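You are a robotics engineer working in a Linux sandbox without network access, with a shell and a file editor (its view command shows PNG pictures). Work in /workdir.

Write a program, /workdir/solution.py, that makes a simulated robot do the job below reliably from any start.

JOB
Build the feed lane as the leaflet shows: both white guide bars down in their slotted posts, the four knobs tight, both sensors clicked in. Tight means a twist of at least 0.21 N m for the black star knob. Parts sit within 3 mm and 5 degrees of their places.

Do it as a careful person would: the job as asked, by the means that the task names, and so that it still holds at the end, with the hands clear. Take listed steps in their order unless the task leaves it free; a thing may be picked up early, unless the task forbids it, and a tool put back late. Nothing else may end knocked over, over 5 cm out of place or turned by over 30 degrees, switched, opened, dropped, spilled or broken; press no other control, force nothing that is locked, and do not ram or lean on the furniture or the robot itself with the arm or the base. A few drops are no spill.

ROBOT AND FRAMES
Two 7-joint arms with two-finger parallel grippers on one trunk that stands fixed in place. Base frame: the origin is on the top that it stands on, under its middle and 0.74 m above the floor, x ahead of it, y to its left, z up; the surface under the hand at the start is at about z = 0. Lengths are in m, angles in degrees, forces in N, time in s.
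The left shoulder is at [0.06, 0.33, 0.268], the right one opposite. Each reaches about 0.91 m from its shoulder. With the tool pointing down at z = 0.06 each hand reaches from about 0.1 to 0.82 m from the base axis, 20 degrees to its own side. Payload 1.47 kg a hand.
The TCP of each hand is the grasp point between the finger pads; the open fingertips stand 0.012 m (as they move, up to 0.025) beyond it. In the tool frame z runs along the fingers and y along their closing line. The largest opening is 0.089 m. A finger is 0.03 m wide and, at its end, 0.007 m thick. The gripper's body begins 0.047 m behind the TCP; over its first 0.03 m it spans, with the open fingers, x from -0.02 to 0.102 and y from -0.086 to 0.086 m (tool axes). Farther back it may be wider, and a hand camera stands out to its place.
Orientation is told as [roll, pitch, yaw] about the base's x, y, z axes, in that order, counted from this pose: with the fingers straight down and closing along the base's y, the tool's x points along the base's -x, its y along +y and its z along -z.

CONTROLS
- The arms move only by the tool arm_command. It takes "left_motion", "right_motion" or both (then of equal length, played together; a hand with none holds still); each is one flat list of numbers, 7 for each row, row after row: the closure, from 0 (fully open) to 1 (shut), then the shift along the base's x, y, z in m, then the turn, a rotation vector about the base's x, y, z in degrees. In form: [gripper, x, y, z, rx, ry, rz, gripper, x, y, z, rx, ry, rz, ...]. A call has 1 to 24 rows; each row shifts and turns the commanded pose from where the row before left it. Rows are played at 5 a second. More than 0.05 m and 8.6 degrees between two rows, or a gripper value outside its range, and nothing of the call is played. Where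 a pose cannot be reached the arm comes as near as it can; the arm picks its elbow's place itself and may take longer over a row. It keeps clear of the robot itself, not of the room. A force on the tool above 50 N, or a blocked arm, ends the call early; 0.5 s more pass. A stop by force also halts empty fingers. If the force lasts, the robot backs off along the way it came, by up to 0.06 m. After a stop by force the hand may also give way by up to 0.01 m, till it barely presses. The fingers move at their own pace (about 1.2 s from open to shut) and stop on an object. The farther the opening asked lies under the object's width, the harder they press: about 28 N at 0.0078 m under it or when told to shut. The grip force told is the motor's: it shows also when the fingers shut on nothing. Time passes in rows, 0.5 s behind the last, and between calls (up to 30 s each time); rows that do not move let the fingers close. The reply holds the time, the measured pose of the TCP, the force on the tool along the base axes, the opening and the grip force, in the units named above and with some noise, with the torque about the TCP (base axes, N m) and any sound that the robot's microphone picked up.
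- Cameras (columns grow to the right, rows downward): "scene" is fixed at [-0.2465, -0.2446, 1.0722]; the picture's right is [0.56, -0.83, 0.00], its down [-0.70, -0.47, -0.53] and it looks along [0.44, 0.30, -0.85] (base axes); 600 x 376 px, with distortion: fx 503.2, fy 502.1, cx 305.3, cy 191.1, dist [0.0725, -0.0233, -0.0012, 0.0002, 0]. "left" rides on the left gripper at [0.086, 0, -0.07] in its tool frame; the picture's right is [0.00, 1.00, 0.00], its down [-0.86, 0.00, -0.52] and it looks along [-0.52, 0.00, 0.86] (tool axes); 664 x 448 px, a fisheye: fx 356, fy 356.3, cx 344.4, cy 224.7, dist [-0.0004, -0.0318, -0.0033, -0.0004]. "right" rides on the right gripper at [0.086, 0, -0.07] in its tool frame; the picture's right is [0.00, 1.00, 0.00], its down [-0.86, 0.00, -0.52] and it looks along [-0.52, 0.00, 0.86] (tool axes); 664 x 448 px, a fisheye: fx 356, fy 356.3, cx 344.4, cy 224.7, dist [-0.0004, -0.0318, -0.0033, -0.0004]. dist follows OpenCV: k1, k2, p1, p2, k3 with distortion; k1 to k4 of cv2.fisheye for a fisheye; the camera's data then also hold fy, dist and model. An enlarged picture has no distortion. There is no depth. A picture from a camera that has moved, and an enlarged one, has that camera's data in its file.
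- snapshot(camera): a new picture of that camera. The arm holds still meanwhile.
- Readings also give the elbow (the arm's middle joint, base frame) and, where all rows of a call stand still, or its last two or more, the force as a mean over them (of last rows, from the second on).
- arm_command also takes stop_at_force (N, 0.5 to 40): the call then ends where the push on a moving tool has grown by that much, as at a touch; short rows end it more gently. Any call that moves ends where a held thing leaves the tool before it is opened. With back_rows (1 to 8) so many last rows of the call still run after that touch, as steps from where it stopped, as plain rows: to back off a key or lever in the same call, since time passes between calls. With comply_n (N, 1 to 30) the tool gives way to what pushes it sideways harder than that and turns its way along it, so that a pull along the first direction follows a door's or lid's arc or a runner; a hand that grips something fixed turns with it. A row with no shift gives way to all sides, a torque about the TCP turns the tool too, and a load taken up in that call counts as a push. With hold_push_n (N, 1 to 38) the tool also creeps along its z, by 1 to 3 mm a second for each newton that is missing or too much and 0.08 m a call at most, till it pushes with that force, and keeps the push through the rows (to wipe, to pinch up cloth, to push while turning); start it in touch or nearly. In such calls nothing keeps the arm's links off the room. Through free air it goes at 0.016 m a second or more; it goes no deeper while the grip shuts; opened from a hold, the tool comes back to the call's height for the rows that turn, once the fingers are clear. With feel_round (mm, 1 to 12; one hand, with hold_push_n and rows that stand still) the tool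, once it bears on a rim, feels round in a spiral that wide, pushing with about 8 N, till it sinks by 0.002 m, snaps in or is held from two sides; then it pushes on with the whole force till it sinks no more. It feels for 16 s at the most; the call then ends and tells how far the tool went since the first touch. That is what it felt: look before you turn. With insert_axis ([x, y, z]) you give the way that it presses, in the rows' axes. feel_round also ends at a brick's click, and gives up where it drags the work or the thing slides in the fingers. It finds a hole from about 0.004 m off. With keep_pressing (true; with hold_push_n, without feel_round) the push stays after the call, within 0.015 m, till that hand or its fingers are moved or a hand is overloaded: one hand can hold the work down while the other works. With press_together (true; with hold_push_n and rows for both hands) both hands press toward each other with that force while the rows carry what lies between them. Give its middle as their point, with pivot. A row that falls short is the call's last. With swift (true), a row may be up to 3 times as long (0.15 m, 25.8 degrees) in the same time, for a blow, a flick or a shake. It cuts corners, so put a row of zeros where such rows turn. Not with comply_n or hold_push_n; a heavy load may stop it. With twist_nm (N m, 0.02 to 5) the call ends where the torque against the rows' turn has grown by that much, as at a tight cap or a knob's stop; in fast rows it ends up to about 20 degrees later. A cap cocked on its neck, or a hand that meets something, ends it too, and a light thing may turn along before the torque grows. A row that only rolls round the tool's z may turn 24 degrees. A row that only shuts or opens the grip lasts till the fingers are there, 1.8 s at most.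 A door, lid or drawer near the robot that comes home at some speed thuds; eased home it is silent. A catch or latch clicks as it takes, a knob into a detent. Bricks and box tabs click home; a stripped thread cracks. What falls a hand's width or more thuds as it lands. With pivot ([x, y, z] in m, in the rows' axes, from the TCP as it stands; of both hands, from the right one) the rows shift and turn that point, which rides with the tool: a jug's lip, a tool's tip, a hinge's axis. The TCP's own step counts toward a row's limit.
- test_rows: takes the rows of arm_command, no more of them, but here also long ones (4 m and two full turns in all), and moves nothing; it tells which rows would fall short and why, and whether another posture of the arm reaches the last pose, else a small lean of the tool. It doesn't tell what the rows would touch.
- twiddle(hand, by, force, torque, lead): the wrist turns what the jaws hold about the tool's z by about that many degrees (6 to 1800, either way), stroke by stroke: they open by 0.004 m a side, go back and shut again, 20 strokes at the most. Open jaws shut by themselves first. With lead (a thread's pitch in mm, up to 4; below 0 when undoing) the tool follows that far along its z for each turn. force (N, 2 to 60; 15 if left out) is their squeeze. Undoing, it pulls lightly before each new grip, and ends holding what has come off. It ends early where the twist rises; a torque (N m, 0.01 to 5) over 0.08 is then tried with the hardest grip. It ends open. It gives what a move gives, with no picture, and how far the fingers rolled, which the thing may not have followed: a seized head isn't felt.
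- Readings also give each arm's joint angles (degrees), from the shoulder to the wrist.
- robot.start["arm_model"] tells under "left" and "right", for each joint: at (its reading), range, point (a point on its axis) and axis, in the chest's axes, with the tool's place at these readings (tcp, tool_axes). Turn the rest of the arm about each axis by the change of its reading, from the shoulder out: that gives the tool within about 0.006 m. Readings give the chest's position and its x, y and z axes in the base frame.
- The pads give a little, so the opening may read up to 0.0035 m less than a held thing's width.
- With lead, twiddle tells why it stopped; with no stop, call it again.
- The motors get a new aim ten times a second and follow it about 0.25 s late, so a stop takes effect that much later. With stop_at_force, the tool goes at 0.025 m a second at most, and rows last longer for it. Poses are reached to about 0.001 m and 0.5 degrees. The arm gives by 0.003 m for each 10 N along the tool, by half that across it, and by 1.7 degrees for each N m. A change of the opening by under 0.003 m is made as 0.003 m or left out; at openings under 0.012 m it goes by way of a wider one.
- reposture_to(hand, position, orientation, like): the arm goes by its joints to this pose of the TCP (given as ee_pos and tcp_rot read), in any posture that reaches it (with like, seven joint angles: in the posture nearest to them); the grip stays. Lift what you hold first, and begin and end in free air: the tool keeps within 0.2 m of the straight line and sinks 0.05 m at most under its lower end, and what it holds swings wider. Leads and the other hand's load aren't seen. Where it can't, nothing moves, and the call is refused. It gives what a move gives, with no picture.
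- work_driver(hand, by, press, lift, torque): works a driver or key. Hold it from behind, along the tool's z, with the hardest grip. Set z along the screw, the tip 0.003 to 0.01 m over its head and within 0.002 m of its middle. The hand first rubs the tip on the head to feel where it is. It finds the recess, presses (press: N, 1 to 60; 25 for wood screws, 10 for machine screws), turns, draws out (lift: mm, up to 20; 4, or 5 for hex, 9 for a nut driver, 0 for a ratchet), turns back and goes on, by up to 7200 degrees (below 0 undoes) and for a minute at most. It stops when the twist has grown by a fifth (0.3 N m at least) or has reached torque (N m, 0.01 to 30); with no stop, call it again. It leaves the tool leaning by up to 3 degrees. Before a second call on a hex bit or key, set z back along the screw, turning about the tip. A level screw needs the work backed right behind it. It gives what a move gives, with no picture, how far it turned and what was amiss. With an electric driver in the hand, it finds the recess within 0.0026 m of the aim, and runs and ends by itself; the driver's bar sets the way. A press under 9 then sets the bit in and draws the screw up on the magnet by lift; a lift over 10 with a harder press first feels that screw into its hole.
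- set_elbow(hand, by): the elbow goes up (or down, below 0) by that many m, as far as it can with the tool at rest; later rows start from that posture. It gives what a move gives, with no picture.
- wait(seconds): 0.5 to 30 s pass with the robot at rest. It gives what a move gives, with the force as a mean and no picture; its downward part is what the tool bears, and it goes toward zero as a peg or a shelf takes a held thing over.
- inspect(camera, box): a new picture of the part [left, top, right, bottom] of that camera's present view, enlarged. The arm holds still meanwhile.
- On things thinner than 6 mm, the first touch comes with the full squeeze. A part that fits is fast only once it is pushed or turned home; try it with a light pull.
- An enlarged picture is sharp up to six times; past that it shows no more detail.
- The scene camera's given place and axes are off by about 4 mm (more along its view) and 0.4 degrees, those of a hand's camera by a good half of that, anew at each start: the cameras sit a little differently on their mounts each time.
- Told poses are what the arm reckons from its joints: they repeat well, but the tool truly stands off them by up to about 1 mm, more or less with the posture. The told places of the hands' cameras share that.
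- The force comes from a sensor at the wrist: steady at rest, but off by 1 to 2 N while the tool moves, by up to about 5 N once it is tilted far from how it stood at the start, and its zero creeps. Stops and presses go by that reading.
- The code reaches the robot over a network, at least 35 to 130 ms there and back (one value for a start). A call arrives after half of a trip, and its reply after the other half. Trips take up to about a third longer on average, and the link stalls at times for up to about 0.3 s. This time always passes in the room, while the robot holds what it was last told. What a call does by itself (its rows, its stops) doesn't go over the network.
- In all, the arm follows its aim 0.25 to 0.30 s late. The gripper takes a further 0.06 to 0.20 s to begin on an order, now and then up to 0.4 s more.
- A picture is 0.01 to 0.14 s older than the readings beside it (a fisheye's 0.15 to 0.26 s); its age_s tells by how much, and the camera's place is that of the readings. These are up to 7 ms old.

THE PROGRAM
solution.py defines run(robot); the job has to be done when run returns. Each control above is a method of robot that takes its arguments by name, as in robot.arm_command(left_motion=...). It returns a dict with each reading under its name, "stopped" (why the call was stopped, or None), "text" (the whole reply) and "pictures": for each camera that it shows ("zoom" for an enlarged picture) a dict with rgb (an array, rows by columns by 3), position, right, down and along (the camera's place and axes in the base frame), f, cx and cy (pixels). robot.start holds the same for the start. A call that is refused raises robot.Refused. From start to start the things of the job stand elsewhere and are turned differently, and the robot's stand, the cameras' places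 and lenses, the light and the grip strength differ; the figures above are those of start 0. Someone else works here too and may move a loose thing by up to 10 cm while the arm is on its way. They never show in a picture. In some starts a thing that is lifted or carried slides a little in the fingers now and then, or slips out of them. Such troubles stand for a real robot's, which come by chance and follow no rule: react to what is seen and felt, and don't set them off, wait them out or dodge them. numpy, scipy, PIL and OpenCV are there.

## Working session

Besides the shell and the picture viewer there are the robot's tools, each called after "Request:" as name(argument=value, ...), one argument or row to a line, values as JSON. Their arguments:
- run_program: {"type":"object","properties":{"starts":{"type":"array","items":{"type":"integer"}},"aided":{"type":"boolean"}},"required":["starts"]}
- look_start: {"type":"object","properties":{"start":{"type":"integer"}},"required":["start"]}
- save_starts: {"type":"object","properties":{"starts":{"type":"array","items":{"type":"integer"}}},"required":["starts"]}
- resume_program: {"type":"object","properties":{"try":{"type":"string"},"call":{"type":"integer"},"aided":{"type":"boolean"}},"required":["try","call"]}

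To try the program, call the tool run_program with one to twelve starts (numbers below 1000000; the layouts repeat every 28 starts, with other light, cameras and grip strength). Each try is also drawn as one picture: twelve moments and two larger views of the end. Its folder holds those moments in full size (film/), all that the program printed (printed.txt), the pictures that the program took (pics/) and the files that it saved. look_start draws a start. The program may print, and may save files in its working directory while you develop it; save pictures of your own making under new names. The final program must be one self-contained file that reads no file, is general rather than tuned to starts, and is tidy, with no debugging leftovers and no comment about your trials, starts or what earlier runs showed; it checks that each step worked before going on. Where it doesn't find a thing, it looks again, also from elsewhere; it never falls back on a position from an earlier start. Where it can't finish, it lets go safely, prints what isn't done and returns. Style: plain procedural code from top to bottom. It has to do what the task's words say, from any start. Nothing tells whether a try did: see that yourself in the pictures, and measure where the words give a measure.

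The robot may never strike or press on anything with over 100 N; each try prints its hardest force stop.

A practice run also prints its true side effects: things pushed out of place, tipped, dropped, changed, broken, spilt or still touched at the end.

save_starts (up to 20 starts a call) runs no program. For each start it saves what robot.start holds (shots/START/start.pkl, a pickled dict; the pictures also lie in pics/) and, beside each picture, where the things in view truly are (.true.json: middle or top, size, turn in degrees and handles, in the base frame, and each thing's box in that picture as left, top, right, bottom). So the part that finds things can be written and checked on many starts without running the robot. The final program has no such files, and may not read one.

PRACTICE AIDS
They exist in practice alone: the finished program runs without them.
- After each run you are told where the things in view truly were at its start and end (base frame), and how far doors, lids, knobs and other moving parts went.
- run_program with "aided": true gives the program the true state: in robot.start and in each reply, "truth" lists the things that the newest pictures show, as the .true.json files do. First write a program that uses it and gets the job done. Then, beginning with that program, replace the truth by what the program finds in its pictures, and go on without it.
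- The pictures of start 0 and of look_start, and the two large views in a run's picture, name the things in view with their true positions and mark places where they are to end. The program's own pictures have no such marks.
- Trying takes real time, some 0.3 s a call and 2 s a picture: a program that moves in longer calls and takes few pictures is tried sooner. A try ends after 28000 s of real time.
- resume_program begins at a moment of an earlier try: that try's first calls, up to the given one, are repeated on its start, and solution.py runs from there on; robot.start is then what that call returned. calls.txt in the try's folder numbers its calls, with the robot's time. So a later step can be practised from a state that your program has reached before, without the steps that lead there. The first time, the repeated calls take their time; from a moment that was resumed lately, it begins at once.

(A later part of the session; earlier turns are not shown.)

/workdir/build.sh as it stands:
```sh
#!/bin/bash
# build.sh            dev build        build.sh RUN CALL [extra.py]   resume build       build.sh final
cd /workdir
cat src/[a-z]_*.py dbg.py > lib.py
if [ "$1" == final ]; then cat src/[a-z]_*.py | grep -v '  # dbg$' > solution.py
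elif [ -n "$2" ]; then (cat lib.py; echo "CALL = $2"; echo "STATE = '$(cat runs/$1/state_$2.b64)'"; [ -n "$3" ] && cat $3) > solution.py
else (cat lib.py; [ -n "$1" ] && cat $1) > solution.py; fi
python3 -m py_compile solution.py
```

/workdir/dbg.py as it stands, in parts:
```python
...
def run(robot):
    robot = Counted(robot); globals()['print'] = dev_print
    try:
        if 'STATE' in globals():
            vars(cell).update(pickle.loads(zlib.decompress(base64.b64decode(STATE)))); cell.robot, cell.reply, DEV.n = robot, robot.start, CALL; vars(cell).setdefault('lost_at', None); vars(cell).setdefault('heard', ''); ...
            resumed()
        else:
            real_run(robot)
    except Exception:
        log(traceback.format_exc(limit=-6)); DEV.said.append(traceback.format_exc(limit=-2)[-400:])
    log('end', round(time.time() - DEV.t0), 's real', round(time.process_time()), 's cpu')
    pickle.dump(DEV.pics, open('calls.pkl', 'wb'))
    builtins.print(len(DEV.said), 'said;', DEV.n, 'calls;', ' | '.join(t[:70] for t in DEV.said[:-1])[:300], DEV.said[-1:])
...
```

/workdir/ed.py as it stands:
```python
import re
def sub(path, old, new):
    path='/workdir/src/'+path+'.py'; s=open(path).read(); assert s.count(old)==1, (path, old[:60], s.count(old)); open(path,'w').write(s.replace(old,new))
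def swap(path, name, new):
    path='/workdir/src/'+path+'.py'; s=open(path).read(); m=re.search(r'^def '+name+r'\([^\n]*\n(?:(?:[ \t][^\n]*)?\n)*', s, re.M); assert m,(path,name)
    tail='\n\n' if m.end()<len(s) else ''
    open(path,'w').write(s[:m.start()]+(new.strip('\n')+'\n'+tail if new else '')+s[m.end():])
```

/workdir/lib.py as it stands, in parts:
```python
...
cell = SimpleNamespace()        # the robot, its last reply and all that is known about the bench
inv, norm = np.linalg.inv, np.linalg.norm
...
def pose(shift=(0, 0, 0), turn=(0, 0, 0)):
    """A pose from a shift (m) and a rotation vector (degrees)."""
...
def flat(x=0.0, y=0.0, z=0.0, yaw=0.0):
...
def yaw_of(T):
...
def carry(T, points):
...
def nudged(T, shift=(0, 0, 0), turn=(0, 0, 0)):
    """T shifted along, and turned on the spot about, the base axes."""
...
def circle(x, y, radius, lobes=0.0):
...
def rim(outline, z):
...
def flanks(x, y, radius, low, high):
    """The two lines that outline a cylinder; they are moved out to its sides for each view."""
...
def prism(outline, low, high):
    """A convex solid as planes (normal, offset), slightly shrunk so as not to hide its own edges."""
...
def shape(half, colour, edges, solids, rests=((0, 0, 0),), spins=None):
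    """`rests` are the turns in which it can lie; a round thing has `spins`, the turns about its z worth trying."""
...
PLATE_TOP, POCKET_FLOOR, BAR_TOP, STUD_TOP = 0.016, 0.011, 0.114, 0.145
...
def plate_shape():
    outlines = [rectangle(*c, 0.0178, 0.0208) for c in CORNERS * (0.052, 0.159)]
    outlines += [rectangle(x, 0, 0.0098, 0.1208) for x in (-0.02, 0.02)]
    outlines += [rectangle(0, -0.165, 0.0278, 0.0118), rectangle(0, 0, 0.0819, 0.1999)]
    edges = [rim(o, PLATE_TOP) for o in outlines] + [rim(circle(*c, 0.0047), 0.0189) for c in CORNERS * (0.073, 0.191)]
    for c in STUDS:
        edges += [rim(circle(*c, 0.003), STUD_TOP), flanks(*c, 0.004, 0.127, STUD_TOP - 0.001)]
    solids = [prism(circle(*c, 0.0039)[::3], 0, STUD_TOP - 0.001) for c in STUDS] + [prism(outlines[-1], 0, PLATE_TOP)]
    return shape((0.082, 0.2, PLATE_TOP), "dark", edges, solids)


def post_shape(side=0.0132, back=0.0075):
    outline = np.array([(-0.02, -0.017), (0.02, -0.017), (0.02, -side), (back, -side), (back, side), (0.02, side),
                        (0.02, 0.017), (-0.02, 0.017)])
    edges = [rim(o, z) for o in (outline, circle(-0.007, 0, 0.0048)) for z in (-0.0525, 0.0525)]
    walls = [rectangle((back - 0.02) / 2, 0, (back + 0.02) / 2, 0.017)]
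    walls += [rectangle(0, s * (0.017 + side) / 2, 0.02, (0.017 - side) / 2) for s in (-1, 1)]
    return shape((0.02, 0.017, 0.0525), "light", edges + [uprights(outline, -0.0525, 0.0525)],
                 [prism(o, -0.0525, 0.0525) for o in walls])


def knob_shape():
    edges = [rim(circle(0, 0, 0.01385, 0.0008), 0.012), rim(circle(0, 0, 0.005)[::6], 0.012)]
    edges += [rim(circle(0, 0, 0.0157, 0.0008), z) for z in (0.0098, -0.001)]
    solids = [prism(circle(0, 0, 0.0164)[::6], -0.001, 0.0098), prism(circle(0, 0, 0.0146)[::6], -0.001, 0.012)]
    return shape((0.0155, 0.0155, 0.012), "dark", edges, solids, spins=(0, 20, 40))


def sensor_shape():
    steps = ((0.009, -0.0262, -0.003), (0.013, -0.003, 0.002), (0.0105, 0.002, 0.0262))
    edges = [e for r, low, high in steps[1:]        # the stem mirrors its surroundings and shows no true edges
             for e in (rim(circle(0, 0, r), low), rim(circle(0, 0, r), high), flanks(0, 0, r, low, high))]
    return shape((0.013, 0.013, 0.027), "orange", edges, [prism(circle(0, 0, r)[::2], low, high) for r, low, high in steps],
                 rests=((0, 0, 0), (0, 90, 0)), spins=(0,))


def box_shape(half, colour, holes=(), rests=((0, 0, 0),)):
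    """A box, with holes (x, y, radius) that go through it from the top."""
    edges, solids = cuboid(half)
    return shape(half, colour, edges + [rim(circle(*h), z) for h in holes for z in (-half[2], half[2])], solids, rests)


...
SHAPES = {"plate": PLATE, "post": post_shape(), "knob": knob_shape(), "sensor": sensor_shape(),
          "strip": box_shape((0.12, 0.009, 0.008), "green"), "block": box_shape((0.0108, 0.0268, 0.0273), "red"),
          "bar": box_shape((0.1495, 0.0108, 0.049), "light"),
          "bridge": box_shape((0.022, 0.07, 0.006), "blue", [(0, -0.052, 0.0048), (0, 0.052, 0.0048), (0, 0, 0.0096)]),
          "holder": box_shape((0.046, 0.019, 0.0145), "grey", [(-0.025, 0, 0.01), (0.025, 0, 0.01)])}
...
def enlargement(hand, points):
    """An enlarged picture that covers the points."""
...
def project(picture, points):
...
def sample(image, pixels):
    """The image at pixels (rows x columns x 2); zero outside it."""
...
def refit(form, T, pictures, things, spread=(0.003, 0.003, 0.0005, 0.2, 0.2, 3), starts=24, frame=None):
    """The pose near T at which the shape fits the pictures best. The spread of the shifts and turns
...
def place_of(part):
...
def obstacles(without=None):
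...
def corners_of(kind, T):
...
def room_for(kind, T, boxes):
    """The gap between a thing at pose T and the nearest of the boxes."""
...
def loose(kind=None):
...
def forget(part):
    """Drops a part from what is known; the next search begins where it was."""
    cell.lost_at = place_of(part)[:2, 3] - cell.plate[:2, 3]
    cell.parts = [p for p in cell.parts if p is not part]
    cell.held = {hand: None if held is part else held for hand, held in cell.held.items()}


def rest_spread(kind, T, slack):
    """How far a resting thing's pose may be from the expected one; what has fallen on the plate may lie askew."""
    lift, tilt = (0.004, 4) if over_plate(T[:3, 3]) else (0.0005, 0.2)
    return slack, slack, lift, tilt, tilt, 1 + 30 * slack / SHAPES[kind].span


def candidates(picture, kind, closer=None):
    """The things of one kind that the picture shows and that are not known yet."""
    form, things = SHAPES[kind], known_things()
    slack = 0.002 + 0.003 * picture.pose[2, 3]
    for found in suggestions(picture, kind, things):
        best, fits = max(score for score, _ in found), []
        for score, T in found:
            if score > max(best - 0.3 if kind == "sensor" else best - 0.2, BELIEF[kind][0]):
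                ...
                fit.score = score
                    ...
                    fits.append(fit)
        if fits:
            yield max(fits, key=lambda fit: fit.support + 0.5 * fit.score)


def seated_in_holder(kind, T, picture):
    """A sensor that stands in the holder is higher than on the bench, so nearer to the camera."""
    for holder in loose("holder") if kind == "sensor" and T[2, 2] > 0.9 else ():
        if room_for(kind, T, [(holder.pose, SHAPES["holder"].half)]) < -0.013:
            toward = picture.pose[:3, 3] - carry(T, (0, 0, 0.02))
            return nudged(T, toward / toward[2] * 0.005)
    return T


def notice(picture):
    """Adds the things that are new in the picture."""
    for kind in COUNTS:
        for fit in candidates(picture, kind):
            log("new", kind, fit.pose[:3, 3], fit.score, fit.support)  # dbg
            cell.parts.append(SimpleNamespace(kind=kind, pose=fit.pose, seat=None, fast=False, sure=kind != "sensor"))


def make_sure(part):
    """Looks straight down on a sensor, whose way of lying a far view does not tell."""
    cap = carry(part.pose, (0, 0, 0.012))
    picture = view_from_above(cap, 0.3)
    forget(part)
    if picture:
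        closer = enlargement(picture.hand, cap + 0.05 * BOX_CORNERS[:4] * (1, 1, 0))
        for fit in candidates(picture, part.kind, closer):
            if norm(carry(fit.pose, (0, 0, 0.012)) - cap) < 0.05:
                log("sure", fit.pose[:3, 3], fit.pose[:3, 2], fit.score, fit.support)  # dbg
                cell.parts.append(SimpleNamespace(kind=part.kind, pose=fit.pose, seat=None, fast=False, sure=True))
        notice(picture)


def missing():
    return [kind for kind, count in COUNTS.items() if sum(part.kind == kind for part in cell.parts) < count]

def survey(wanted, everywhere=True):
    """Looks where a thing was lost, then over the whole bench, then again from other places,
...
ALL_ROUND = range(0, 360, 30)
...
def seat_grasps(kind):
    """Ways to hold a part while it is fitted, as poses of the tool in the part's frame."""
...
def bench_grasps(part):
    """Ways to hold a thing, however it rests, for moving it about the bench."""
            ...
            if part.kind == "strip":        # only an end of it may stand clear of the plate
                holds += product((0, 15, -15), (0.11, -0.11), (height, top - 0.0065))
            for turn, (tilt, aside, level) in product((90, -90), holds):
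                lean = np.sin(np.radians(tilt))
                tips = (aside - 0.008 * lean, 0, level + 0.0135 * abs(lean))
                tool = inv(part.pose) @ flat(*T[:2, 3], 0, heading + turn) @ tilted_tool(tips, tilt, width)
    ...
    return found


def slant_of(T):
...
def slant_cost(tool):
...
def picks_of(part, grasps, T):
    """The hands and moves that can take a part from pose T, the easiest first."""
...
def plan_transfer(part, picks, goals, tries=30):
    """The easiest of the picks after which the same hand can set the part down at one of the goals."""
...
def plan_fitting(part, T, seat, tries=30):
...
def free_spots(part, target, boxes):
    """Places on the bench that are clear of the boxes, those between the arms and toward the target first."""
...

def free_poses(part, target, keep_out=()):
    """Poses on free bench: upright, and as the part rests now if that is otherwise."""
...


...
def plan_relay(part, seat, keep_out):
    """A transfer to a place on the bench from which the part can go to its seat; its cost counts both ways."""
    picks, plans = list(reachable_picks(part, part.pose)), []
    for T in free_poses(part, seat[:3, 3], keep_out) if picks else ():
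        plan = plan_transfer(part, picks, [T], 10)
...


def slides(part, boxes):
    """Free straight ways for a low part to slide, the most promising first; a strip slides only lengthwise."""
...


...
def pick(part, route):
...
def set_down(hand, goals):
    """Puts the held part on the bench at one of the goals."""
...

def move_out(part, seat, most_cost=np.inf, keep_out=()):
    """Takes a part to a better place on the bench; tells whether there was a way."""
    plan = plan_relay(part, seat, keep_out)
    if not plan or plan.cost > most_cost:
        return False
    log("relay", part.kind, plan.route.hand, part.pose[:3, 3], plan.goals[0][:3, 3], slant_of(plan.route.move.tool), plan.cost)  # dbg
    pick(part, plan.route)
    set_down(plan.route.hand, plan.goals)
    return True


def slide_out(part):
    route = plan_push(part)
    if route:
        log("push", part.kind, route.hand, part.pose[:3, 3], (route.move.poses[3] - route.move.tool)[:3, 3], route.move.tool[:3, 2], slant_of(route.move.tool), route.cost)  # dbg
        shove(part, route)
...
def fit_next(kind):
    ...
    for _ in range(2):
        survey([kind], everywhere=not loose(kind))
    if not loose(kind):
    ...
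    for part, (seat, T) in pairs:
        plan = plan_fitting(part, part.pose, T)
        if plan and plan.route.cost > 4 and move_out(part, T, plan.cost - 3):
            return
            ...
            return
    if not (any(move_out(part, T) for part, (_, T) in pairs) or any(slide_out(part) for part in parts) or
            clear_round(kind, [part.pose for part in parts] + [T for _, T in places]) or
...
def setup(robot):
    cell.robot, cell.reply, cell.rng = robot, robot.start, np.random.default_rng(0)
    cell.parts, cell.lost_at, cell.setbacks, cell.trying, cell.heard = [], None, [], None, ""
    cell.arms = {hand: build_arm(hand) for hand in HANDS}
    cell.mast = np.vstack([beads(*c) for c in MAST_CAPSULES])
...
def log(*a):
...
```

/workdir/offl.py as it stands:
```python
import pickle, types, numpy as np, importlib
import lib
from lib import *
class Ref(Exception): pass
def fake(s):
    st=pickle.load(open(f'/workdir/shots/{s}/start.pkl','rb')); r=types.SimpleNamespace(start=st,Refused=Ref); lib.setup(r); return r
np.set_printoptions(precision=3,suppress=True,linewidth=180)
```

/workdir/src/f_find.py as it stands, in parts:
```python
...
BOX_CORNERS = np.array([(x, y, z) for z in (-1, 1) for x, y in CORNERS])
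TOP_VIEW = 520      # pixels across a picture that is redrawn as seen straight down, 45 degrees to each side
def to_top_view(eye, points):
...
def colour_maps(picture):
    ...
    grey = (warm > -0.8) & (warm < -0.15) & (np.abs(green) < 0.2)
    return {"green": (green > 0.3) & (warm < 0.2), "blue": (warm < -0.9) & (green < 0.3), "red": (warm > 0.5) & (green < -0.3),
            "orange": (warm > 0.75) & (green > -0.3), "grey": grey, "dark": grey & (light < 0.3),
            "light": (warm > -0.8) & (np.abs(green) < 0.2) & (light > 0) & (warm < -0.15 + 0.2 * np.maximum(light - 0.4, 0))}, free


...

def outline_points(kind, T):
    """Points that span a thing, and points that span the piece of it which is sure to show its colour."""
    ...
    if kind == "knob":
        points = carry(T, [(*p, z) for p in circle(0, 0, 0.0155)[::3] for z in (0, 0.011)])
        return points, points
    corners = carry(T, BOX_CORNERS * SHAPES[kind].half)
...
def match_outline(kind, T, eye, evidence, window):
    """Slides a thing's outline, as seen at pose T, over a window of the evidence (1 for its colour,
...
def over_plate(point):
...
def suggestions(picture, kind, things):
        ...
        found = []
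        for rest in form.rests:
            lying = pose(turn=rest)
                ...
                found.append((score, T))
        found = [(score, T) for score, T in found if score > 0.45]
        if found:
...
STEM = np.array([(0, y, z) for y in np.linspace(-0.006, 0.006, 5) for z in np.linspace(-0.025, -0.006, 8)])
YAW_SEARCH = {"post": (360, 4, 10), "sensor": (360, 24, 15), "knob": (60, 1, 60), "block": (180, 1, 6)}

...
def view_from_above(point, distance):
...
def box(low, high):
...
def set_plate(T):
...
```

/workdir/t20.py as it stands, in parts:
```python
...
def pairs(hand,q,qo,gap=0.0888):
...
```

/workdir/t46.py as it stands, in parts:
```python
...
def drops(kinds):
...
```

View /workdir/pics/m2.png

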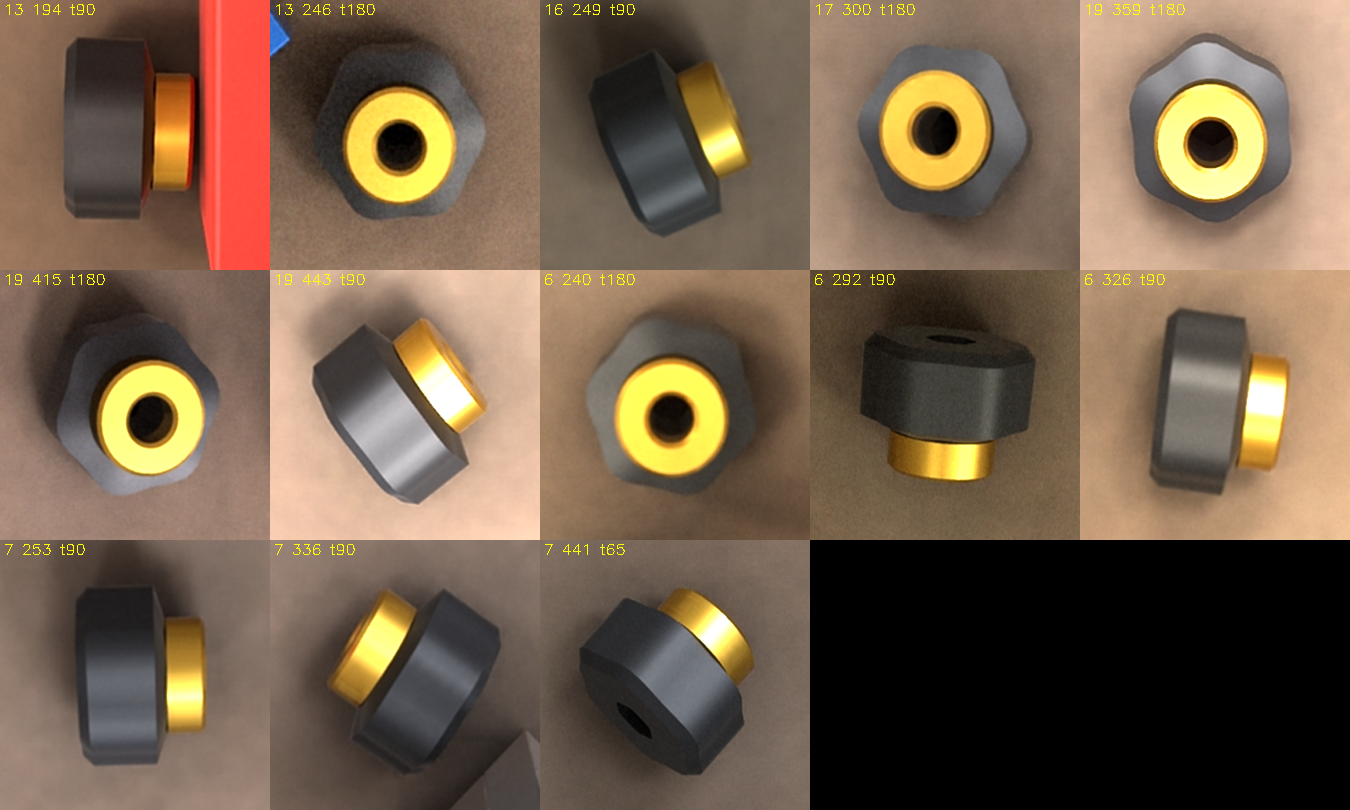

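View /workdir/pics/m1.png

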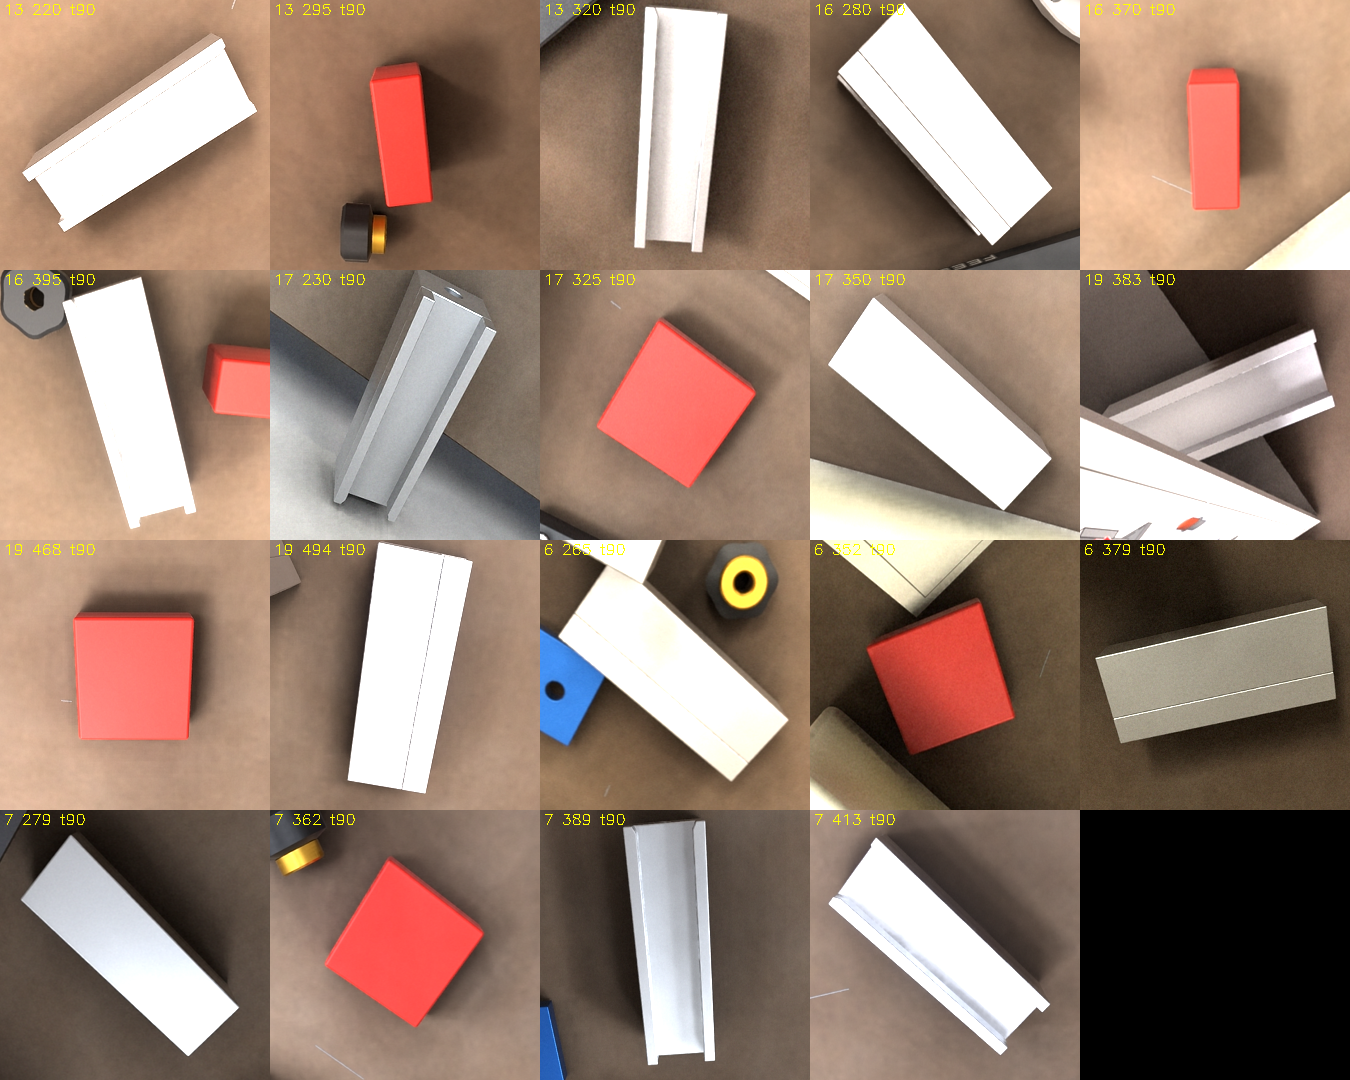

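```bash
cd /workdir; cat > t47.py <<'EOF'
from t46 import *
fake(0)
def make(rh=0.0098,zh=-0.005,zb=-0.001,rb=0.0042,rf=0.0162):
    edges = [rim(circle(0, 0, 0.01385, 0.0008), 0.012), rim(circle(0, 0, 0.005)[::6], 0.012)]
    edges += [rim(circle(0, 0, 0.0157, 0.0008), z) for z in (0.0098, zb)]
    edges += [rim(circle(0,0,r),z) for r,z in ((rh,-0.012),(rh,zh),(rb,-0.012))]+[flanks(0,0,rh,-0.012,zh),flanks(0,0,rf,zb,0.0098)]
    solids = [prism(circle(0, 0, 0.0164)[::6], zb, 0.0098), prism(circle(0, 0, 0.0146)[::6], zb, 0.012), prism(circle(0,0,rh)[::2],-0.012,zb)]
    return shape((0.0155, 0.0155, 0.012), "dark", edges, solids, spins=(0, 20, 40))
D=[]
for run,n,kind,t,k in drops(['knob']):
    if t['tilt']<10 or len(k['pics'])<3: continue
    p=k['pics'][2]; f=make()
    fits=[refit(f,flat(*t['centre'],y)@pose(turn=(t['tilt'],0,0)),[p],[],(0.001,0.001,0.0005,.5,.5,4),8) for y in ([0] if t['tilt']==180 else t['yaw']+np.array([0,90,180,270]))]
    b=max(fits,key=lambda f:f.support); D.append((p,b.pose)); print(run,t['tilt'],t['yaw'],round(yaw_of(b.pose)),round(b.support,2),(b.pose[:3,3]-t['centre'])*1000)
def tot(**k): 
    f=make(**k); return np.mean([refit(f,T,[p],[],(0.0005,0.0005,0.0005,.5,.5,1),3).support for p,T in D])
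best={}
for name,vals in (('rh',(.009,.0095,.01,.0105)),('zb',(-.001,-.0015,-.002,-.0025,-.003)),('zh',(-.004,-.0045,-.005,-.0055)),('rb',(.0035,.004,.0045)),('rf',(.0157,.0162,.0166))):
    r=[tot(**best,**{name:v}) for v in vals]; best[name]=vals[int(np.argmax(r))]; print(name,np.round(r,3),best[name])
# tones
for run,n,kind,t,k in drops(['knob']):
    p=k['pics'][0]; rgb=np.log(cv2.GaussianBlur(p.rgb,(0,0),.6)+4); tones=np.dstack([rgb[...,0]-rgb[...,2],rgb[...,1]-(rgb[...,0]+rgb[...,2])/2])
    br=tones[(np.abs(tones[...,0]-.5)<.4)&(np.abs(tones[...,1])<.15)]; br=np.median(br[br[:,0]>np.percentile(br[:,0],80)-.14],axis=0); out=[]
    for P in [t['centre']]+[carry(q['pose'],(0,0,.014)) for q in k['parts'] if q['kind']=='sensor']:
        u=project(p,P)
        if 20<u[0]<640 and 20<u[1]<420:
            w=(cv2.getRectSubPix(np.dstack([tones,tones[...,0]]).astype(np.float32),(30,30),tuple(map(float,u)))[...,:2]-br).reshape(-1,2); w=w[(w[:,0]>.6)&(w[:,1]>-.3)]
            out.append((len(w),np.percentile(w[:,1],(10,50,90)).round(2),np.median(w[:,0]).round(1)) if len(w)>5 else None)
    print(t['tilt'],*[' '.join(map(str,o)) if o else '-' for o in out],sep=' | ')
EOF
OMP_NUM_THREADS=1 python3 t47.py
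```

```text
023_start13 90 29.0 -151 0.32 [-0.076  1.397 -0.082]
023_start13 180 94.0 0 0.45 [ 0.997 -0.53   0.561]
023_start16 90 -66.0 114 0.3 [-0.203  0.556 -0.093]
023_start17 180 -50.0 0 0.39 [-0.333  0.26   0.853]
023_start19 180 34.0 0 0.51 [-0.751 -0.35   0.759]
023_start19 180 141.0 0 0.39 [-0.485  0.609  0.315]
023_start19 90 155.0 155 0.36 [-0.351 -0.354 -0.043]
023_start6 180 -13.0 0 0.42 [-0.734  0.375  0.694]
023_start6 90 175.0 -5 0.38 [-0.022  0.099  0.169]
023_start6 90 151.0 -29 0.41 [ 0.457  0.759 -0.036]
023_start7 90 -59.0 121 0.34 [-1.343 -0.198 -0.092]
023_start7 90 6.0 -174 0.31 [-0.605  0.172 -0.024]
023_start7 65 46.0 46 0.38 [-0.016 -0.029 -0.07 ]
rh [0.339 0.356 0.371 0.387] 0.0105
zb [0.387 0.402 0.418 0.48  0.467] -0.0025
zh [0.454 0.467 0.48  0.454] -0.005
rb [0.464 0.468 0.472] 0.0045
rf [0.455 0.472 0.441] 0.0162
90 | 118 [-0.22  0.16  0.3 ] 1.0 | 20 [-0.11 -0.09 -0.08] 0.7 | -
180 | 228 [0.25 0.3  0.42] 0.7 | 436 [-0.11 -0.06  0.03] 1.1 | 258 [-0.11 -0.07 -0.  ] 1.0
90 | 112 [0.22 0.28 0.37] 0.7 | 20 [-0.14 -0.13 -0.11] 0.6 | 376 [-0.15 -0.11 -0.01] 1.0
0 | -
0
0 | - | 131 [-0.1  -0.06 -0.  ] 1.1 | 270 [-0.12 -0.07 -0.03] 1.0
180 | 205 [0.26 0.29 0.44] 0.7 | 98 [-0.14 -0.07 -0.03] 1.0 | -
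180 | 108 [0.26 0.32 0.47] 0.7 | - | -
180 | 191 [0.26 0.3  0.44] 0.7
90 | 128 [0.2  0.3  0.47] 0.9
180 | 237 [0.26 0.3  0.46] 0.7 | - | -
90 | 71 [0.24 0.31 0.37] 0.7 | 345 [-0.11 -0.05  0.04] 1.1 | 441 [-0.1  -0.04  0.08] 1.1
90 | 37 [0.25 0.3  0.34] 0.7 | - | 73 [-0.13 -0.1  -0.08] 0.9
90 | 69 [0.21 0.28 0.34] 0.7 | 380 [-0.12 -0.08  0.02] 1.0
0 | - | 42 [-0.14 -0.12 -0.1 ] 0.9 | -
90 | 140 [0.2  0.31 0.38] 0.8
65 | 48 [0.23 0.3  0.37] 0.7 | 383 [-0.13 -0.08 -0.  ] 1.0 | -
```

```bash
cd /workdir; sed -i "s/^best={}/best=dict(zb=-.0026,rh=.0105,rb=.0045)/; s/^for name,vals in .*/for name,vals in (('rh',(.01,.0103,.0106,.011)),('zb',(-.0024,-.0027,-.003)),('zh',(-.0047,-.005,-.0053)),('rb',(.004,.0045,.005))):/; s/r=\[tot(\*\*best,\*\*{name:v})/r=[tot(**{**best,name:v})/; /^# tones/,\$d" t47.py; OMP_NUM_THREADS=1 python3 t47.py | tail -4; cat t34.py
```

```text
rh [0.465 0.485 0.477 0.42 ] 0.0103
zb [0.445 0.494 0.462] -0.0027
zh [0.481 0.493 0.47 ] -0.005
rb [0.478 0.493 0.482] 0.0045
from devp import *
import glob
fake(0)
def load(f):
    d=pickle.load(open(f,'rb'))
    for p in d['pics']: p.rgb=cv2.imdecode(p.rgb,1).astype(np.float32); p.fingers=[(FINGER,T) for T in p.fingers]
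    return d
# all survey pictures of some runs: which things get noticed on the plate?
import sys
lib.log=lambda *a: print('   ',*a) if over_plate(a[2]) else None
for run in sys.argv[1:]:
  print(run)
  for f in sorted(glob.glob(f'runs/{run}/k_*_survey.pkl')):
    d=load(f); set_plate(d['plate'])
    cell.parts=[SimpleNamespace(kind=p['kind'],pose=p['pose'],seat=p['seat'],sure=True,fast=False) for p in d['parts']]
    n=len(cell.parts); notice(d['pics'][0])
    if any(over_plate(p.pose[:3,3]) for p in cell.parts[n:]): print(f)
    if int(f[-15:-11])>330 and run=='017_start9': break
```

```bash
cd /workdir; cp -r src bak/src_23; cat > p9.py <<'EOF'
from ed import *
swap('d_models','shape','''
def shape(half, colour, edges, solids, rests=None, falls=(), spins=None):
    """`rests` are the poses in which it lies about, `falls` those in which it may also land; a round thing
    has `spins`, the turns about its z that are worth trying."""
    edges = np.vstack(edges)
    return SimpleNamespace(half=np.array(half), colour=colour, edges=edges, solids=solids, spins=spins,
                           rests=rests or [flat(z=half[2])], falls=list(falls), span=norm(edges[:, :3], axis=1).max() + 0.015)


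def lying(height, turn):
    return pose((0, 0, height), turn)
''')
sub('d_models','"dark", edges, solids)\n\n\ndef post','"dark", edges, solids, rests=[flat()])\n\n\ndef post')
sub('d_models','''[prism(o, -0.0525, 0.0525) for o in walls])''','''[prism(o, -0.0525, 0.0525) for o in walls],
                 falls=[lying(0.02, (0, 90, 0)), lying(0.02, (0, -90, 0)), lying(0.017, (90, 0, 0))])''')
swap('d_models','knob_shape','''
def knob_shape(hub=0.0103):
    edges = [rim(circle(0, 0, 0.01385, 0.0008), 0.012), rim(circle(0, 0, 0.005)[::6], 0.012)]
    edges += [rim(circle(0, 0, 0.0157, 0.0008), z) for z in (0.0098, -0.0027)] + [flanks(0, 0, 0.0162, -0.0027, 0.0098)]
    edges += [rim(circle(0, 0, r), -0.012) for r in (hub, 0.0045)] + [flanks(0, 0, hub, -0.012, -0.005)]
    solids = [prism(circle(0, 0, 0.0162)[::6], -0.0027, 0.0098), prism(circle(0, 0, 0.0146)[::6], -0.0027, 0.012),
              prism(circle(0, 0, hub)[::2], -0.012, 0)]
    return shape((0.0155, 0.0155, 0.012), "dark", edges, solids, spins=(0, 20, 40),
                 falls=[lying(0.014, (90, 0, 0)), lying(0.0143, (65, 0, 0)), lying(0.012, (180, 0, 0))])
''')
sub('d_models','rests=((0, 0, 0), (0, 90, 0)), spins=(0,))','rests=[flat(z=0.027), lying(0.013, (0, 90, 0))], spins=(0,))')
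sub('d_models','holes=(), rests=((0, 0, 0),)):','holes=(), falls=()):')
sub('d_models','for z in (-half[2], half[2])], solids, rests)','for z in (-half[2], half[2])], solids, falls=falls)')
sub('d_models',''' "block": box_shape((0.0108, 0.0268, 0.0273), "red"),
          "bar": box_shape((0.1495, 0.0108, 0.049), "light"),''',''' "bar": box_shape((0.1495, 0.0108, 0.049), "light"),
          "block": box_shape((0.0108, 0.0268, 0.0273), "red", falls=[lying(0.011, (0, 90, 0))]),''')

sub('f_find','''    return {"green": (green > 0.3) & (warm < 0.2), "blue": (warm < -0.9) & (green < 0.3), "red": (warm > 0.5) & (green < -0.3),
            "orange": (warm > 0.75) & (green > -0.3), "grey": grey, "dark": grey & (light < 0.3),
            "light": (warm > -0.8) & (np.abs(green) < 0.2) & (light > 0) & (warm < -0.15 + 0.2 * np.maximum(light - 0.4, 0))}, free
''','''    brass = (warm > 0.3) & (green > 0.15)
    pale = (warm > -0.8) & (np.abs(green) < 0.2) & (light > 0) & (warm < -0.15 + 0.2 * np.maximum(light - 0.4, 0))
    return {"green": (green > 0.3) & (warm < 0.2), "blue": (warm < -0.9) & (green < 0.3), "red": (warm > 0.5) & (green < -0.3),
            "orange": (warm > 0.75) & (green > -0.3) & ~brass, "brass": brass, "grey": grey, "light": pale,
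            "dark": grey & (light < 0.3) | brass}, free
''')
sub('f_find','''        points = carry(T, [(*p, z) for p in circle(0, 0, 0.0155)[::3] for z in (0, 0.011)])
''','''        steps = ((0.0155, 0), (0.0155, 0.011), (0.01, -0.012))[:3 if fallen(kind, T) else 2]
        points = carry(T, [(*p, z) for radius, z in steps for p in circle(0, 0, radius)[::3]])
''')
sub('f_find','''def outline_points(kind, T):''','''def fallen(kind, T):
    """Whether a thing at pose T has to be stood up before it can be fitted."""
    return bool(SHAPES[kind].falls) and T[2, 2] < 0.9


def outline_points(kind, T):''')
s=open('src/f_find.py').read()
a=s.index('        for rest in form.rests:'); b=s.index('        found = [(score, T) for score, T in found if score > 0.45]')
s=s[:a]+'''        for rest in form.rests + form.falls * (kind in cell.lost):
            sure = outline_points(kind, rest)[1]
            ray = np.array([*(middle * 2 / TOP_VIEW - 1), -1])
            spot = eye + (eye[2] - sure[:, 2].mean()) * ray
            area = cv2.contourArea(cv2.convexHull(to_top_view(eye, sure - sure.mean(axis=0) + spot).astype(np.float32)))
            on_plate = kind != "plate" and over_plate(spot)
            if box[4] < 0.3 * area or on_plate and kind not in cell.lost:
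                continue
            spot -= on_plate * ray * (BAR_TOP if kind == "bridge" else PLATE_TOP)
            span, sectors, step = (1, 1, 1) if form.spins and abs(rest[2, 2]) > 0.9 else YAW_SEARCH.get(kind, (180, 1, 4))
            window = int(min(max(box[2:4]) / 3 + 6, 60))
            for sector in np.arange(0, span, step).reshape(sectors, -1):
                turned = [flat(yaw=yaw) @ rest for yaw in sector]
                tries = [match_outline(kind, nudged(T, spot - outline_points(kind, T)[1].mean(axis=0)), eye, evidence, window)
                         for T in turned]
                score, T = match_outline(kind, max(tries, key=lambda t: t[0])[1], eye, evidence, 6)
                if kind == "sensor" or kind == "knob" and fallen(kind, T):      # its metal end tells which way it lies
                    points, metal = (HUB, colours["brass"]) if kind == "knob" else (STEM, colours["grey"] | colours["light"])
                    score += 0.3 * sample(np.where(metal, bare, -0.5 * bare), to_top_view(eye, carry(T, points))[None]).mean()
                found.append((score, T))
'''+s[b:]
open('src/f_find.py','w').write(s)
sub('f_find','''YAW_SEARCH = {"post": (360, 4, 10), "sensor": (360, 24, 15), "knob": (60, 1, 60), "block": (180, 1, 6)}''',
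'''HUB = np.array([(*p, -0.0095) for p in circle(0, 0, 0.0075)])
YAW_SEARCH = {"post": (360, 4, 6), "sensor": (360, 24, 15), "knob": (360, 12, 15), "block": (180, 1, 6)}''')

sub('g_parts','''    cell.lost_at = place_of(part)[:2, 3] - cell.plate[:2, 3]
''','''    cell.lost[part.kind], cell.lost_at = place_of(part), place_of(part)[:2, 3] - cell.plate[:2, 3]
''')
sub('g_parts','''    lift, tilt = (0.004, 4) if over_plate(T[:3, 3]) else (0.0005, 0.2)
''','''    lift, tilt = (0.004, 4) if over_plate(T[:3, 3]) else (0.0008, 1.5) if fallen(kind, T) else (0.0005, 0.2)
''')
sub('g_parts','''        if fits:
            yield max(fits, key=lambda fit: fit.support + 0.5 * fit.score)
''','''        if fits:
            fit = max(fits, key=lambda fit: fit.support + 0.5 * fit.score)
            fit.pose = as_toppled(kind, fit.pose)
            yield fit


def as_toppled(kind, T):
    """Of the poses in which a fallen post or block looks the same, the one with its top away from where it was lost."""
    if kind == "knob" or not fallen(kind, T):
        return T
    away = T[:3, 3] - carry(cell.lost[kind], (0, 0, -0.05))
    return max((T @ pose(turn=(turn, 0, 0)) for turn in range(0, 360, 180 if kind == "post" else 90)),
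               key=lambda A: A[:2, 2] @ away[:2])
''')
sub('g_parts','''            cell.parts.append(SimpleNamespace(kind=kind, pose=fit.pose, seat=None, fast=False, sure=kind != "sensor"))
''','''            doubtful = kind == "sensor" or kind in cell.lost and (SHAPES[kind].falls or over_plate(fit.pose[:3, 3]))
            cell.parts.append(SimpleNamespace(kind=kind, pose=fit.pose, seat=None, fast=False, sure=not doubtful))
''')
swap('g_parts','make_sure','''
def make_sure(part):
    """Looks straight down on a part whose way of lying a far view does not tell."""
    def middle(T):
        return outline_points(part.kind, T)[1].mean(axis=0)

    picture = view_from_above(middle(part.pose), 0.3)
    forget(part)
    if picture:
        around = max(SHAPES[part.kind].span, 0.05) * BOX_CORNERS[:4] * (1, 1, 0)
        for fit in candidates(picture, part.kind, enlargement(picture.hand, middle(part.pose) + around)):
            if norm((middle(fit.pose) - middle(part.pose))[:2]) < 0.05:
                log("sure", part.kind, fit.pose[:3, 3], fit.pose[:3, 2], fit.score, fit.support)  # dbg
                cell.parts.append(SimpleNamespace(kind=part.kind, pose=fit.pose, seat=None, fast=False, sure=True))
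        notice(picture)
''')
sub('g_parts','''            notice(picture)
    cell.lost_at = None
''','''            notice(picture)
    cell.lost, cell.lost_at = {kind: T for kind, T in cell.lost.items() if kind in missing()}, None
''')
sub('i_work','''    cell.parts, cell.lost_at, cell.setbacks, cell.trying, cell.heard = [], None, [], None, ""
''','''    cell.parts, cell.lost, cell.lost_at, cell.setbacks, cell.trying, cell.heard = [], {}, None, [], None, ""
''')
sub('i_work','survey([kind], everywhere=not loose(kind))','survey([kind, *cell.lost], everywhere=not loose(kind))')

sub('h_plan','''                holds += product((0, 15, -15), (0.11, -0.11), (height, top - 0.0065))
''','''                holds += product((0, 15, -15), (0.11, -0.11), (height, top - 0.0065))
            if part.kind == "post" and fallen(part.kind, T):        # a steep tilt is possible only near its ends
                holds += product((30, -30, 45, -45, 60, -60), (0.025, -0.025), (height,))
''')
swap('h_plan','free_poses','''
def levelled(part):
    """How a part would rest on the bench with the side down that it has down now."""
    up = np.argmax(np.abs(part.pose[2, :3]))
    level = Rotation.align_vectors([np.sign(part.pose[2, up]) * np.array([0, 0, 1])], [part.pose[:3, up]])[0]
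    return nudged(part.pose, (0, 0, SHAPES[part.kind].half[up]) - part.pose[:3, 3], level.as_rotvec(degrees=True))


def free_poses(part, target, rests=None, keep_out=()):
    """Poses on free bench in these rests, or else upright and as the part rests now. They keep off the robot's columns."""
    rests = rests or SHAPES[part.kind].rests[:1] + [levelled(part)] * int(part.pose[2, 2] < 0.9)
    columns = [(pose(arm.points[0] * (1, 1, 0)), np.array([0.07, 0.07, 0.3])) for arm in cell.arms.values()]
    boxes = obstacles(part) + columns + [box((-0.12, -0.055, 0), (0.08, 0.055, 0.3)), *keep_out]
    poses = [flat(*spot, 0, yaw) @ rest for spot in free_spots(part, target, boxes)
             for rest in rests for yaw in (0, 90, 180, 270, 45, 135, 225, 315)]
    return [T for T in poses if room_for(part.kind, T, boxes) > 0.018 and
            (np.abs(corners_of(part.kind, T)[:, :2] - cell.bench.mean(axis=0)) < np.ptp(cell.bench, axis=0) / 2).all()]
''')
sub('h_plan','free_poses(part, seat[:3, 3], keep_out)','free_poses(part, seat[:3, 3], None, keep_out)')
sub('h_plan','''def slides(part, boxes):''','''def plan_righting(part, seat):
    """A transfer that stands a fallen part up, or an upturned knob on its side; failing that, one into the open."""
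    form, picks = SHAPES[part.kind], picks_of(part, seat_grasps(part.kind) + bench_grasps(part), part.pose)
    rests = [(form.rests[0], 0)] + [(form.rests[0] @ pose(turn=(180, 0, 0)), 12)] * (part.kind != "knob")
    if part.pose[2, 2] < -0.9:
        rests = [(form.falls[0] @ flat(yaw=turn), 0) for turn in ALL_ROUND]
    best, least = None, np.inf
    for rest, drawback in rests + [(levelled(part), 20)]:
        if least > drawback + 2:
            suited = sorted(picks, key=lambda option: option[0] + slant_cost(rest @ option[2].grasp.tool))
            plan = plan_transfer(part, suited[:40], free_poses(part, seat[:3, 3], [rest])[:32], 80)
            if plan and plan.cost + drawback < least:
                best, least = plan, plan.cost + drawback
    return best


def slides(part, boxes):''')
swap('i_work','move_out','''
def move_out(part, seat, most_cost=np.inf, keep_out=()):
    """Takes a part to a better place on the bench, and stands it up if it has fallen; tells whether there was a way."""
    toppled = fallen(part.kind, part.pose)
    plan = plan_righting(part, seat) if toppled else plan_relay(part, seat, keep_out)
    if not plan or plan.cost > most_cost:
        return False
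    log("relay", part.kind, plan.route.hand, part.pose[:3, 3], plan.goals[0][:3, 3], plan.goals[0][2, 2], slant_of(plan.route.move.tool), plan.cost)  # dbg
    pick(part, plan.route)
    set_down(plan.route.hand, plan.goals)
    if toppled:
        forget(part)
        survey([part.kind], everywhere=False)
    return True
''')
sub('i_work','''        plan = plan_fitting(part, part.pose, T)
''','''        plan = not fallen(kind, part.pose) and plan_fitting(part, part.pose, T)
''')
sub('i_work','''    if not (any(move_out(part, T) for part, (_, T) in pairs) or''','''    if not (any(move_out(part, T) for part, (_, T) in pairs[:len(parts) + 2]) or''') if 0 else 0
EOF
python3 p9.py; sed -i "s/vars(cell).setdefault('lost_at', None);/vars(cell).setdefault('lost_at', None); vars(cell).setdefault('lost', {});/" dbg.py; ./build.sh; grep -n "def fake" -A14 offl.py | cut -c1-200
cat > t48.py <<'EOF'
from t46 import *
fake(0); lib.log=lambda *a:None
for run,n,kind,t,k in drops(sys.argv[1:]):
    set_plate(k['plate']); out=[]
    for i,(p,c) in enumerate(((0,None),(1,2))):
        if p>=len(k['pics']): continue
        cell.parts=[SimpleNamespace(kind=q['kind'],pose=q['pose'],seat=q['seat'],sure=True,fast=False) for q in k['parts']]
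        cell.lost={kind:pose(t['centre'])}; t0=time.time()
        fits=list(candidates(k['pics'][p],kind,k['pics'][c] if c else None))
        out.append('; '.join(f"d={np.round(1000*(f.pose[:3,3]-t['centre'])).astype(int)} tilt {np.degrees(np.arccos(f.pose[2,2])):.0f} x{f.pose[2,0]:.0f} sc {f.score:.2f} su {f.support:.2f}" for f in fits)+f' [{time.time()-t0:.0f}s]')
    print(run[9:],n,t['tilt'],t['centre'][2],*out,sep=' | ',flush=True)
EOF
export OMP_NUM_THREADS=1; (python3 t48.py knob block > o1.txt 2>&1 &); python3 t48.py post > o2.txt 2>&1; sleep 5; cat o1.txt o2.txt
```

```text
5:def fake(s):
6-    st=pickle.load(open(f'/workdir/shots/{s}/start.pkl','rb')); r=types.SimpleNamespace(start=st,Refused=Ref); lib.setup(r); return r
7-np.set_printoptions(precision=3,suppress=True,linewidth=180)
13 | 194 | 90 | 0.014 |  [0s] |  [0s]
13 | 246 | 180 | 0.012 | d=[ 1 -2  0] tilt 180 x0 sc 1.05 su 0.50 [1s] | d=[ 1 -1  0] tilt 178 x0 sc 1.07 su 0.46 [1s]
13 | 295 | 90 | 0.027 | d=[1 3 0] tilt 0 x-0 sc 0.93 su 0.83 [0s] | d=[1 2 1] tilt 0 x0 sc 0.91 su 0.66 [0s]
16 | 249 | 90 | 0.014 | d=[1 0 0] tilt 90 x-0 sc 1.02 su 0.32 [0s] | d=[0 1 0] tilt 91 x0 sc 1.09 su 0.39 [0s]
16 | 307 | 0 | 0.012 | d=[ 0 -1  0] tilt 0 x0 sc 0.82 su 0.43 [0s] | d=[0 1 0] tilt 0 x-0 sc 0.81 su 0.65 [0s]
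16 | 370 | 90 | 0.027 | d=[-1  1  0] tilt 0 x-0 sc 0.93 su 0.75 [0s] | d=[-1  0  1] tilt 0 x0 sc 0.94 su 0.68 [0s]
17 | 204 | 0 | 0.012 | d=[0 1 0] tilt 0 x-0 sc 0.83 su 0.49 [0s] | d=[0 0 0] tilt 0 x0 sc 0.86 su 0.64 [0s]
17 | 266 | 0 | 0.012 | d=[ 1 -1  0] tilt 0 x-0 sc 0.87 su 0.49 [0s] | d=[0 0 0] tilt 0 x-0 sc 0.89 su 0.62 [0s]
17 | 300 | 180 | 0.012 | d=[-1  1  0] tilt 180 x0 sc 1.02 su 0.55 [1s] | d=[0 0 1] tilt 179 x-0 sc 1.05 su 0.45 [1s]
17 | 325 | 90 | 0.011 | d=[0 0 0] tilt 90 x-1 sc 0.94 su 0.67 [0s] | d=[0 0 0] tilt 89 x-1 sc 0.96 su 0.82 [0s]
19 | 359 | 180 | 0.012 | d=[-2  0  0] tilt 180 x-0 sc 1.09 su 0.71 [1s] | d=[-1  0  1] tilt 179 x0 sc 1.09 su 0.52 [1s]
19 | 415 | 180 | 0.012 | d=[0 2 0] tilt 180 x0 sc 1.00 su 0.72 [1s] | d=[0 0 0] tilt 178 x-0 sc 1.06 su 0.47 [0s]
19 | 443 | 90 | 0.014 | d=[ 1 -1  0] tilt 90 x-0 sc 1.03 su 0.58 [1s] | d=[ 0 -1  1] tilt 90 x0 sc 0.90 su 0.50 [1s]
19 | 468 | 90 | 0.011 | d=[-1  2  0] tilt 89 x-1 sc 0.93 su 0.83 [0s] | d=[-1  0 -3] tilt 91 x-1 sc 0.94 su 0.54 [0s]
6 | 240 | 180 | 0.012 | d=[0 2 0] tilt 180 x0 sc 1.05 su 0.48 [0s] | d=[-1  0  0] tilt 179 x-0 sc 1.04 su 0.45 [1s]
6 | 292 | 90 | 0.014 | d=[0 0 0] tilt 90 x0 sc 0.98 su 0.37 [0s] | d=[0 0 0] tilt 90 x-0 sc 1.04 su 0.48 [0s]
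6 | 326 | 90 | 0.014 | d=[0 0 0] tilt 90 x0 sc 0.88 su 0.38 [0s] | d=[1 1 0] tilt 91 x0 sc 1.00 su 0.56 [0s]
6 | 352 | 90 | 0.011 | d=[0 2 0] tilt 90 x-1 sc 0.76 su 0.62 [0s] | d=[-1  2  0] tilt 89 x-1 sc 0.78 su 0.78 [0s]
7 | 253 | 90 | 0.014 | d=[1 0 0] tilt 90 x0 sc 0.98 su 0.33 [0s] | d=[-1  0  0] tilt 90 x0 sc 1.13 su 0.52 [0s]
7 | 305 | 0 | 0.012 | d=[1 1 0] tilt 0 x0 sc 0.85 su 0.38 [0s] | d=[0 0 0] tilt 0 x-0 sc 0.88 su 0.62 [0s]
7 | 336 | 90 | 0.014 | d=[0 1 0] tilt 90 x0 sc 1.03 su 0.39 [1s] | d=[-1  1 -1] tilt 86 x0 sc 1.12 su 0.43 [1s]
7 | 362 | 90 | 0.011 | d=[-1  2  0] tilt 90 x-1 sc 0.94 su 0.85 [0s] | d=[-1  0  0] tilt 91 x-1 sc 0.97 su 0.80 [0s]
7 | 441 | 65 | 0.014 | d=[-1 -1  0] tilt 65 x-0 sc 1.06 su 0.39 [0s] | d=[0 0 0] tilt 65 x-0 sc 1.10 su 0.52 [0s]
13 | 220 | 90 | 0.02 | d=[1 1 0] tilt 90 x-1 sc 0.94 su 0.82 [1s] | d=[ 0  0 -1] tilt 89 x-1 sc 0.92 su 0.70 [1s]
13 | 320 | 90 | 0.02 | d=[1 2 0] tilt 90 x-1 sc 0.65 su 0.77 [2s] | d=[1 0 0] tilt 91 x-1 sc 0.83 su 0.75; d=[-52  82  18] tilt 87 x-1 sc 0.57 su 0.50 [1s]
13 | 345 | 0 | 0.052 | d=[1 2 0] tilt 0 x-0 sc 0.74 su 0.72 [1s] | d=[0 1 0] tilt 0 x-0 sc 0.73 su 0.65 [1s]
16 | 280 | 90 | 0.017 | d=[-2 -1  0] tilt 89 x0 sc 0.93 su 0.86 [0s] | d=[-1  1 -2] tilt 90 x0 sc 0.93 su 0.85 [1s]
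16 | 395 | 90 | 0.02 | d=[1 0 0] tilt 90 x-1 sc 0.71 su 0.87 [1s] | d=[-1  0 -1] tilt 89 x-1 sc 0.85 su 0.82 [1s]
16 | 421 | 0 | 0.052 | d=[ 0 -1  0] tilt 0 x0 sc 0.75 su 0.64; d=[  3 101 -35] tilt 90 x0 sc 0.61 su 0.55 [2s] | d=[-1  0  0] tilt 0 x0 sc 0.73 su 0.57; d=[  2 103 -37] tilt 90 x0 sc 0.58 su 0.61 [1s]
17 | 230 | 90 | 0.02 |  [0s] | d=[ 0  0 -1] tilt 90 x-1 sc 0.57 su 0.56 [0s]
17 | 350 | 90 | 0.02 | d=[-1  1  0] tilt 90 x-1 sc 0.87 su 0.54 [1s] | d=[ 0  0 -1] tilt 90 x-1 sc 0.89 su 0.82 [0s]
17 | 374 | 0 | 0.052 | d=[1 1 0] tilt 0 x-0 sc 0.75 su 0.49 [1s] | d=[0 0 0] tilt 0 x0 sc 0.75 su 0.51 [1s]
19 | 383 | 90 | 0.023 |  [1s] |  [1s]
19 | 494 | 90 | 0.017 | d=[-2 -1  0] tilt 90 x-0 sc 0.72 su 0.92 [1s] | d=[ 0  0 -2] tilt 89 x0 sc 0.87 su 0.83 [1s]
19 | 519 | 0 | 0.052 | d=[0 0 1] tilt 0 x0 sc 0.75 su 0.63 [2s] | d=[1 0 0] tilt 0 x0 sc 0.71 su 0.76 [1s]
6 | 265 | 90 | 0.017 | d=[-1  2  0] tilt 90 x0 sc 0.66 su 0.87 [1s] | d=[ 0  0 -1] tilt 90 x-0 sc 0.82 su 0.87 [1s]
6 | 379 | 90 | 0.017 | d=[0 3 0] tilt 90 x0 sc 0.95 su 0.73 [1s] | d=[ 1  2 -1] tilt 89 x-0 sc 0.95 su 0.83 [0s]
6 | 404 | 0 | 0.052 | d=[0 2 0] tilt 0 x0 sc 0.74 su 0.68 [1s] | d=[1 3 0] tilt 0 x0 sc 0.74 su 0.73 [1s]
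7 | 279 | 90 | 0.02 | d=[0 1 0] tilt 90 x-1 sc 0.83 su 0.90 [2s] | d=[-1  1 -1] tilt 90 x-1 sc 0.96 su 0.84 [2s]
7 | 389 | 90 | 0.02 | d=[ 1 -2  0] tilt 90 x-1 sc 0.90 su 0.80 [2s] | d=[ 1  1 -1] tilt 89 x-1 sc 0.96 su 0.70 [0s]
7 | 413 | 90 | 0.02 | d=[-1  3  0] tilt 90 x-1 sc 0.90 su 0.79 [1s] | d=[-2  0 -1] tilt 91 x-1 sc 0.90 su 0.68 [1s]
```

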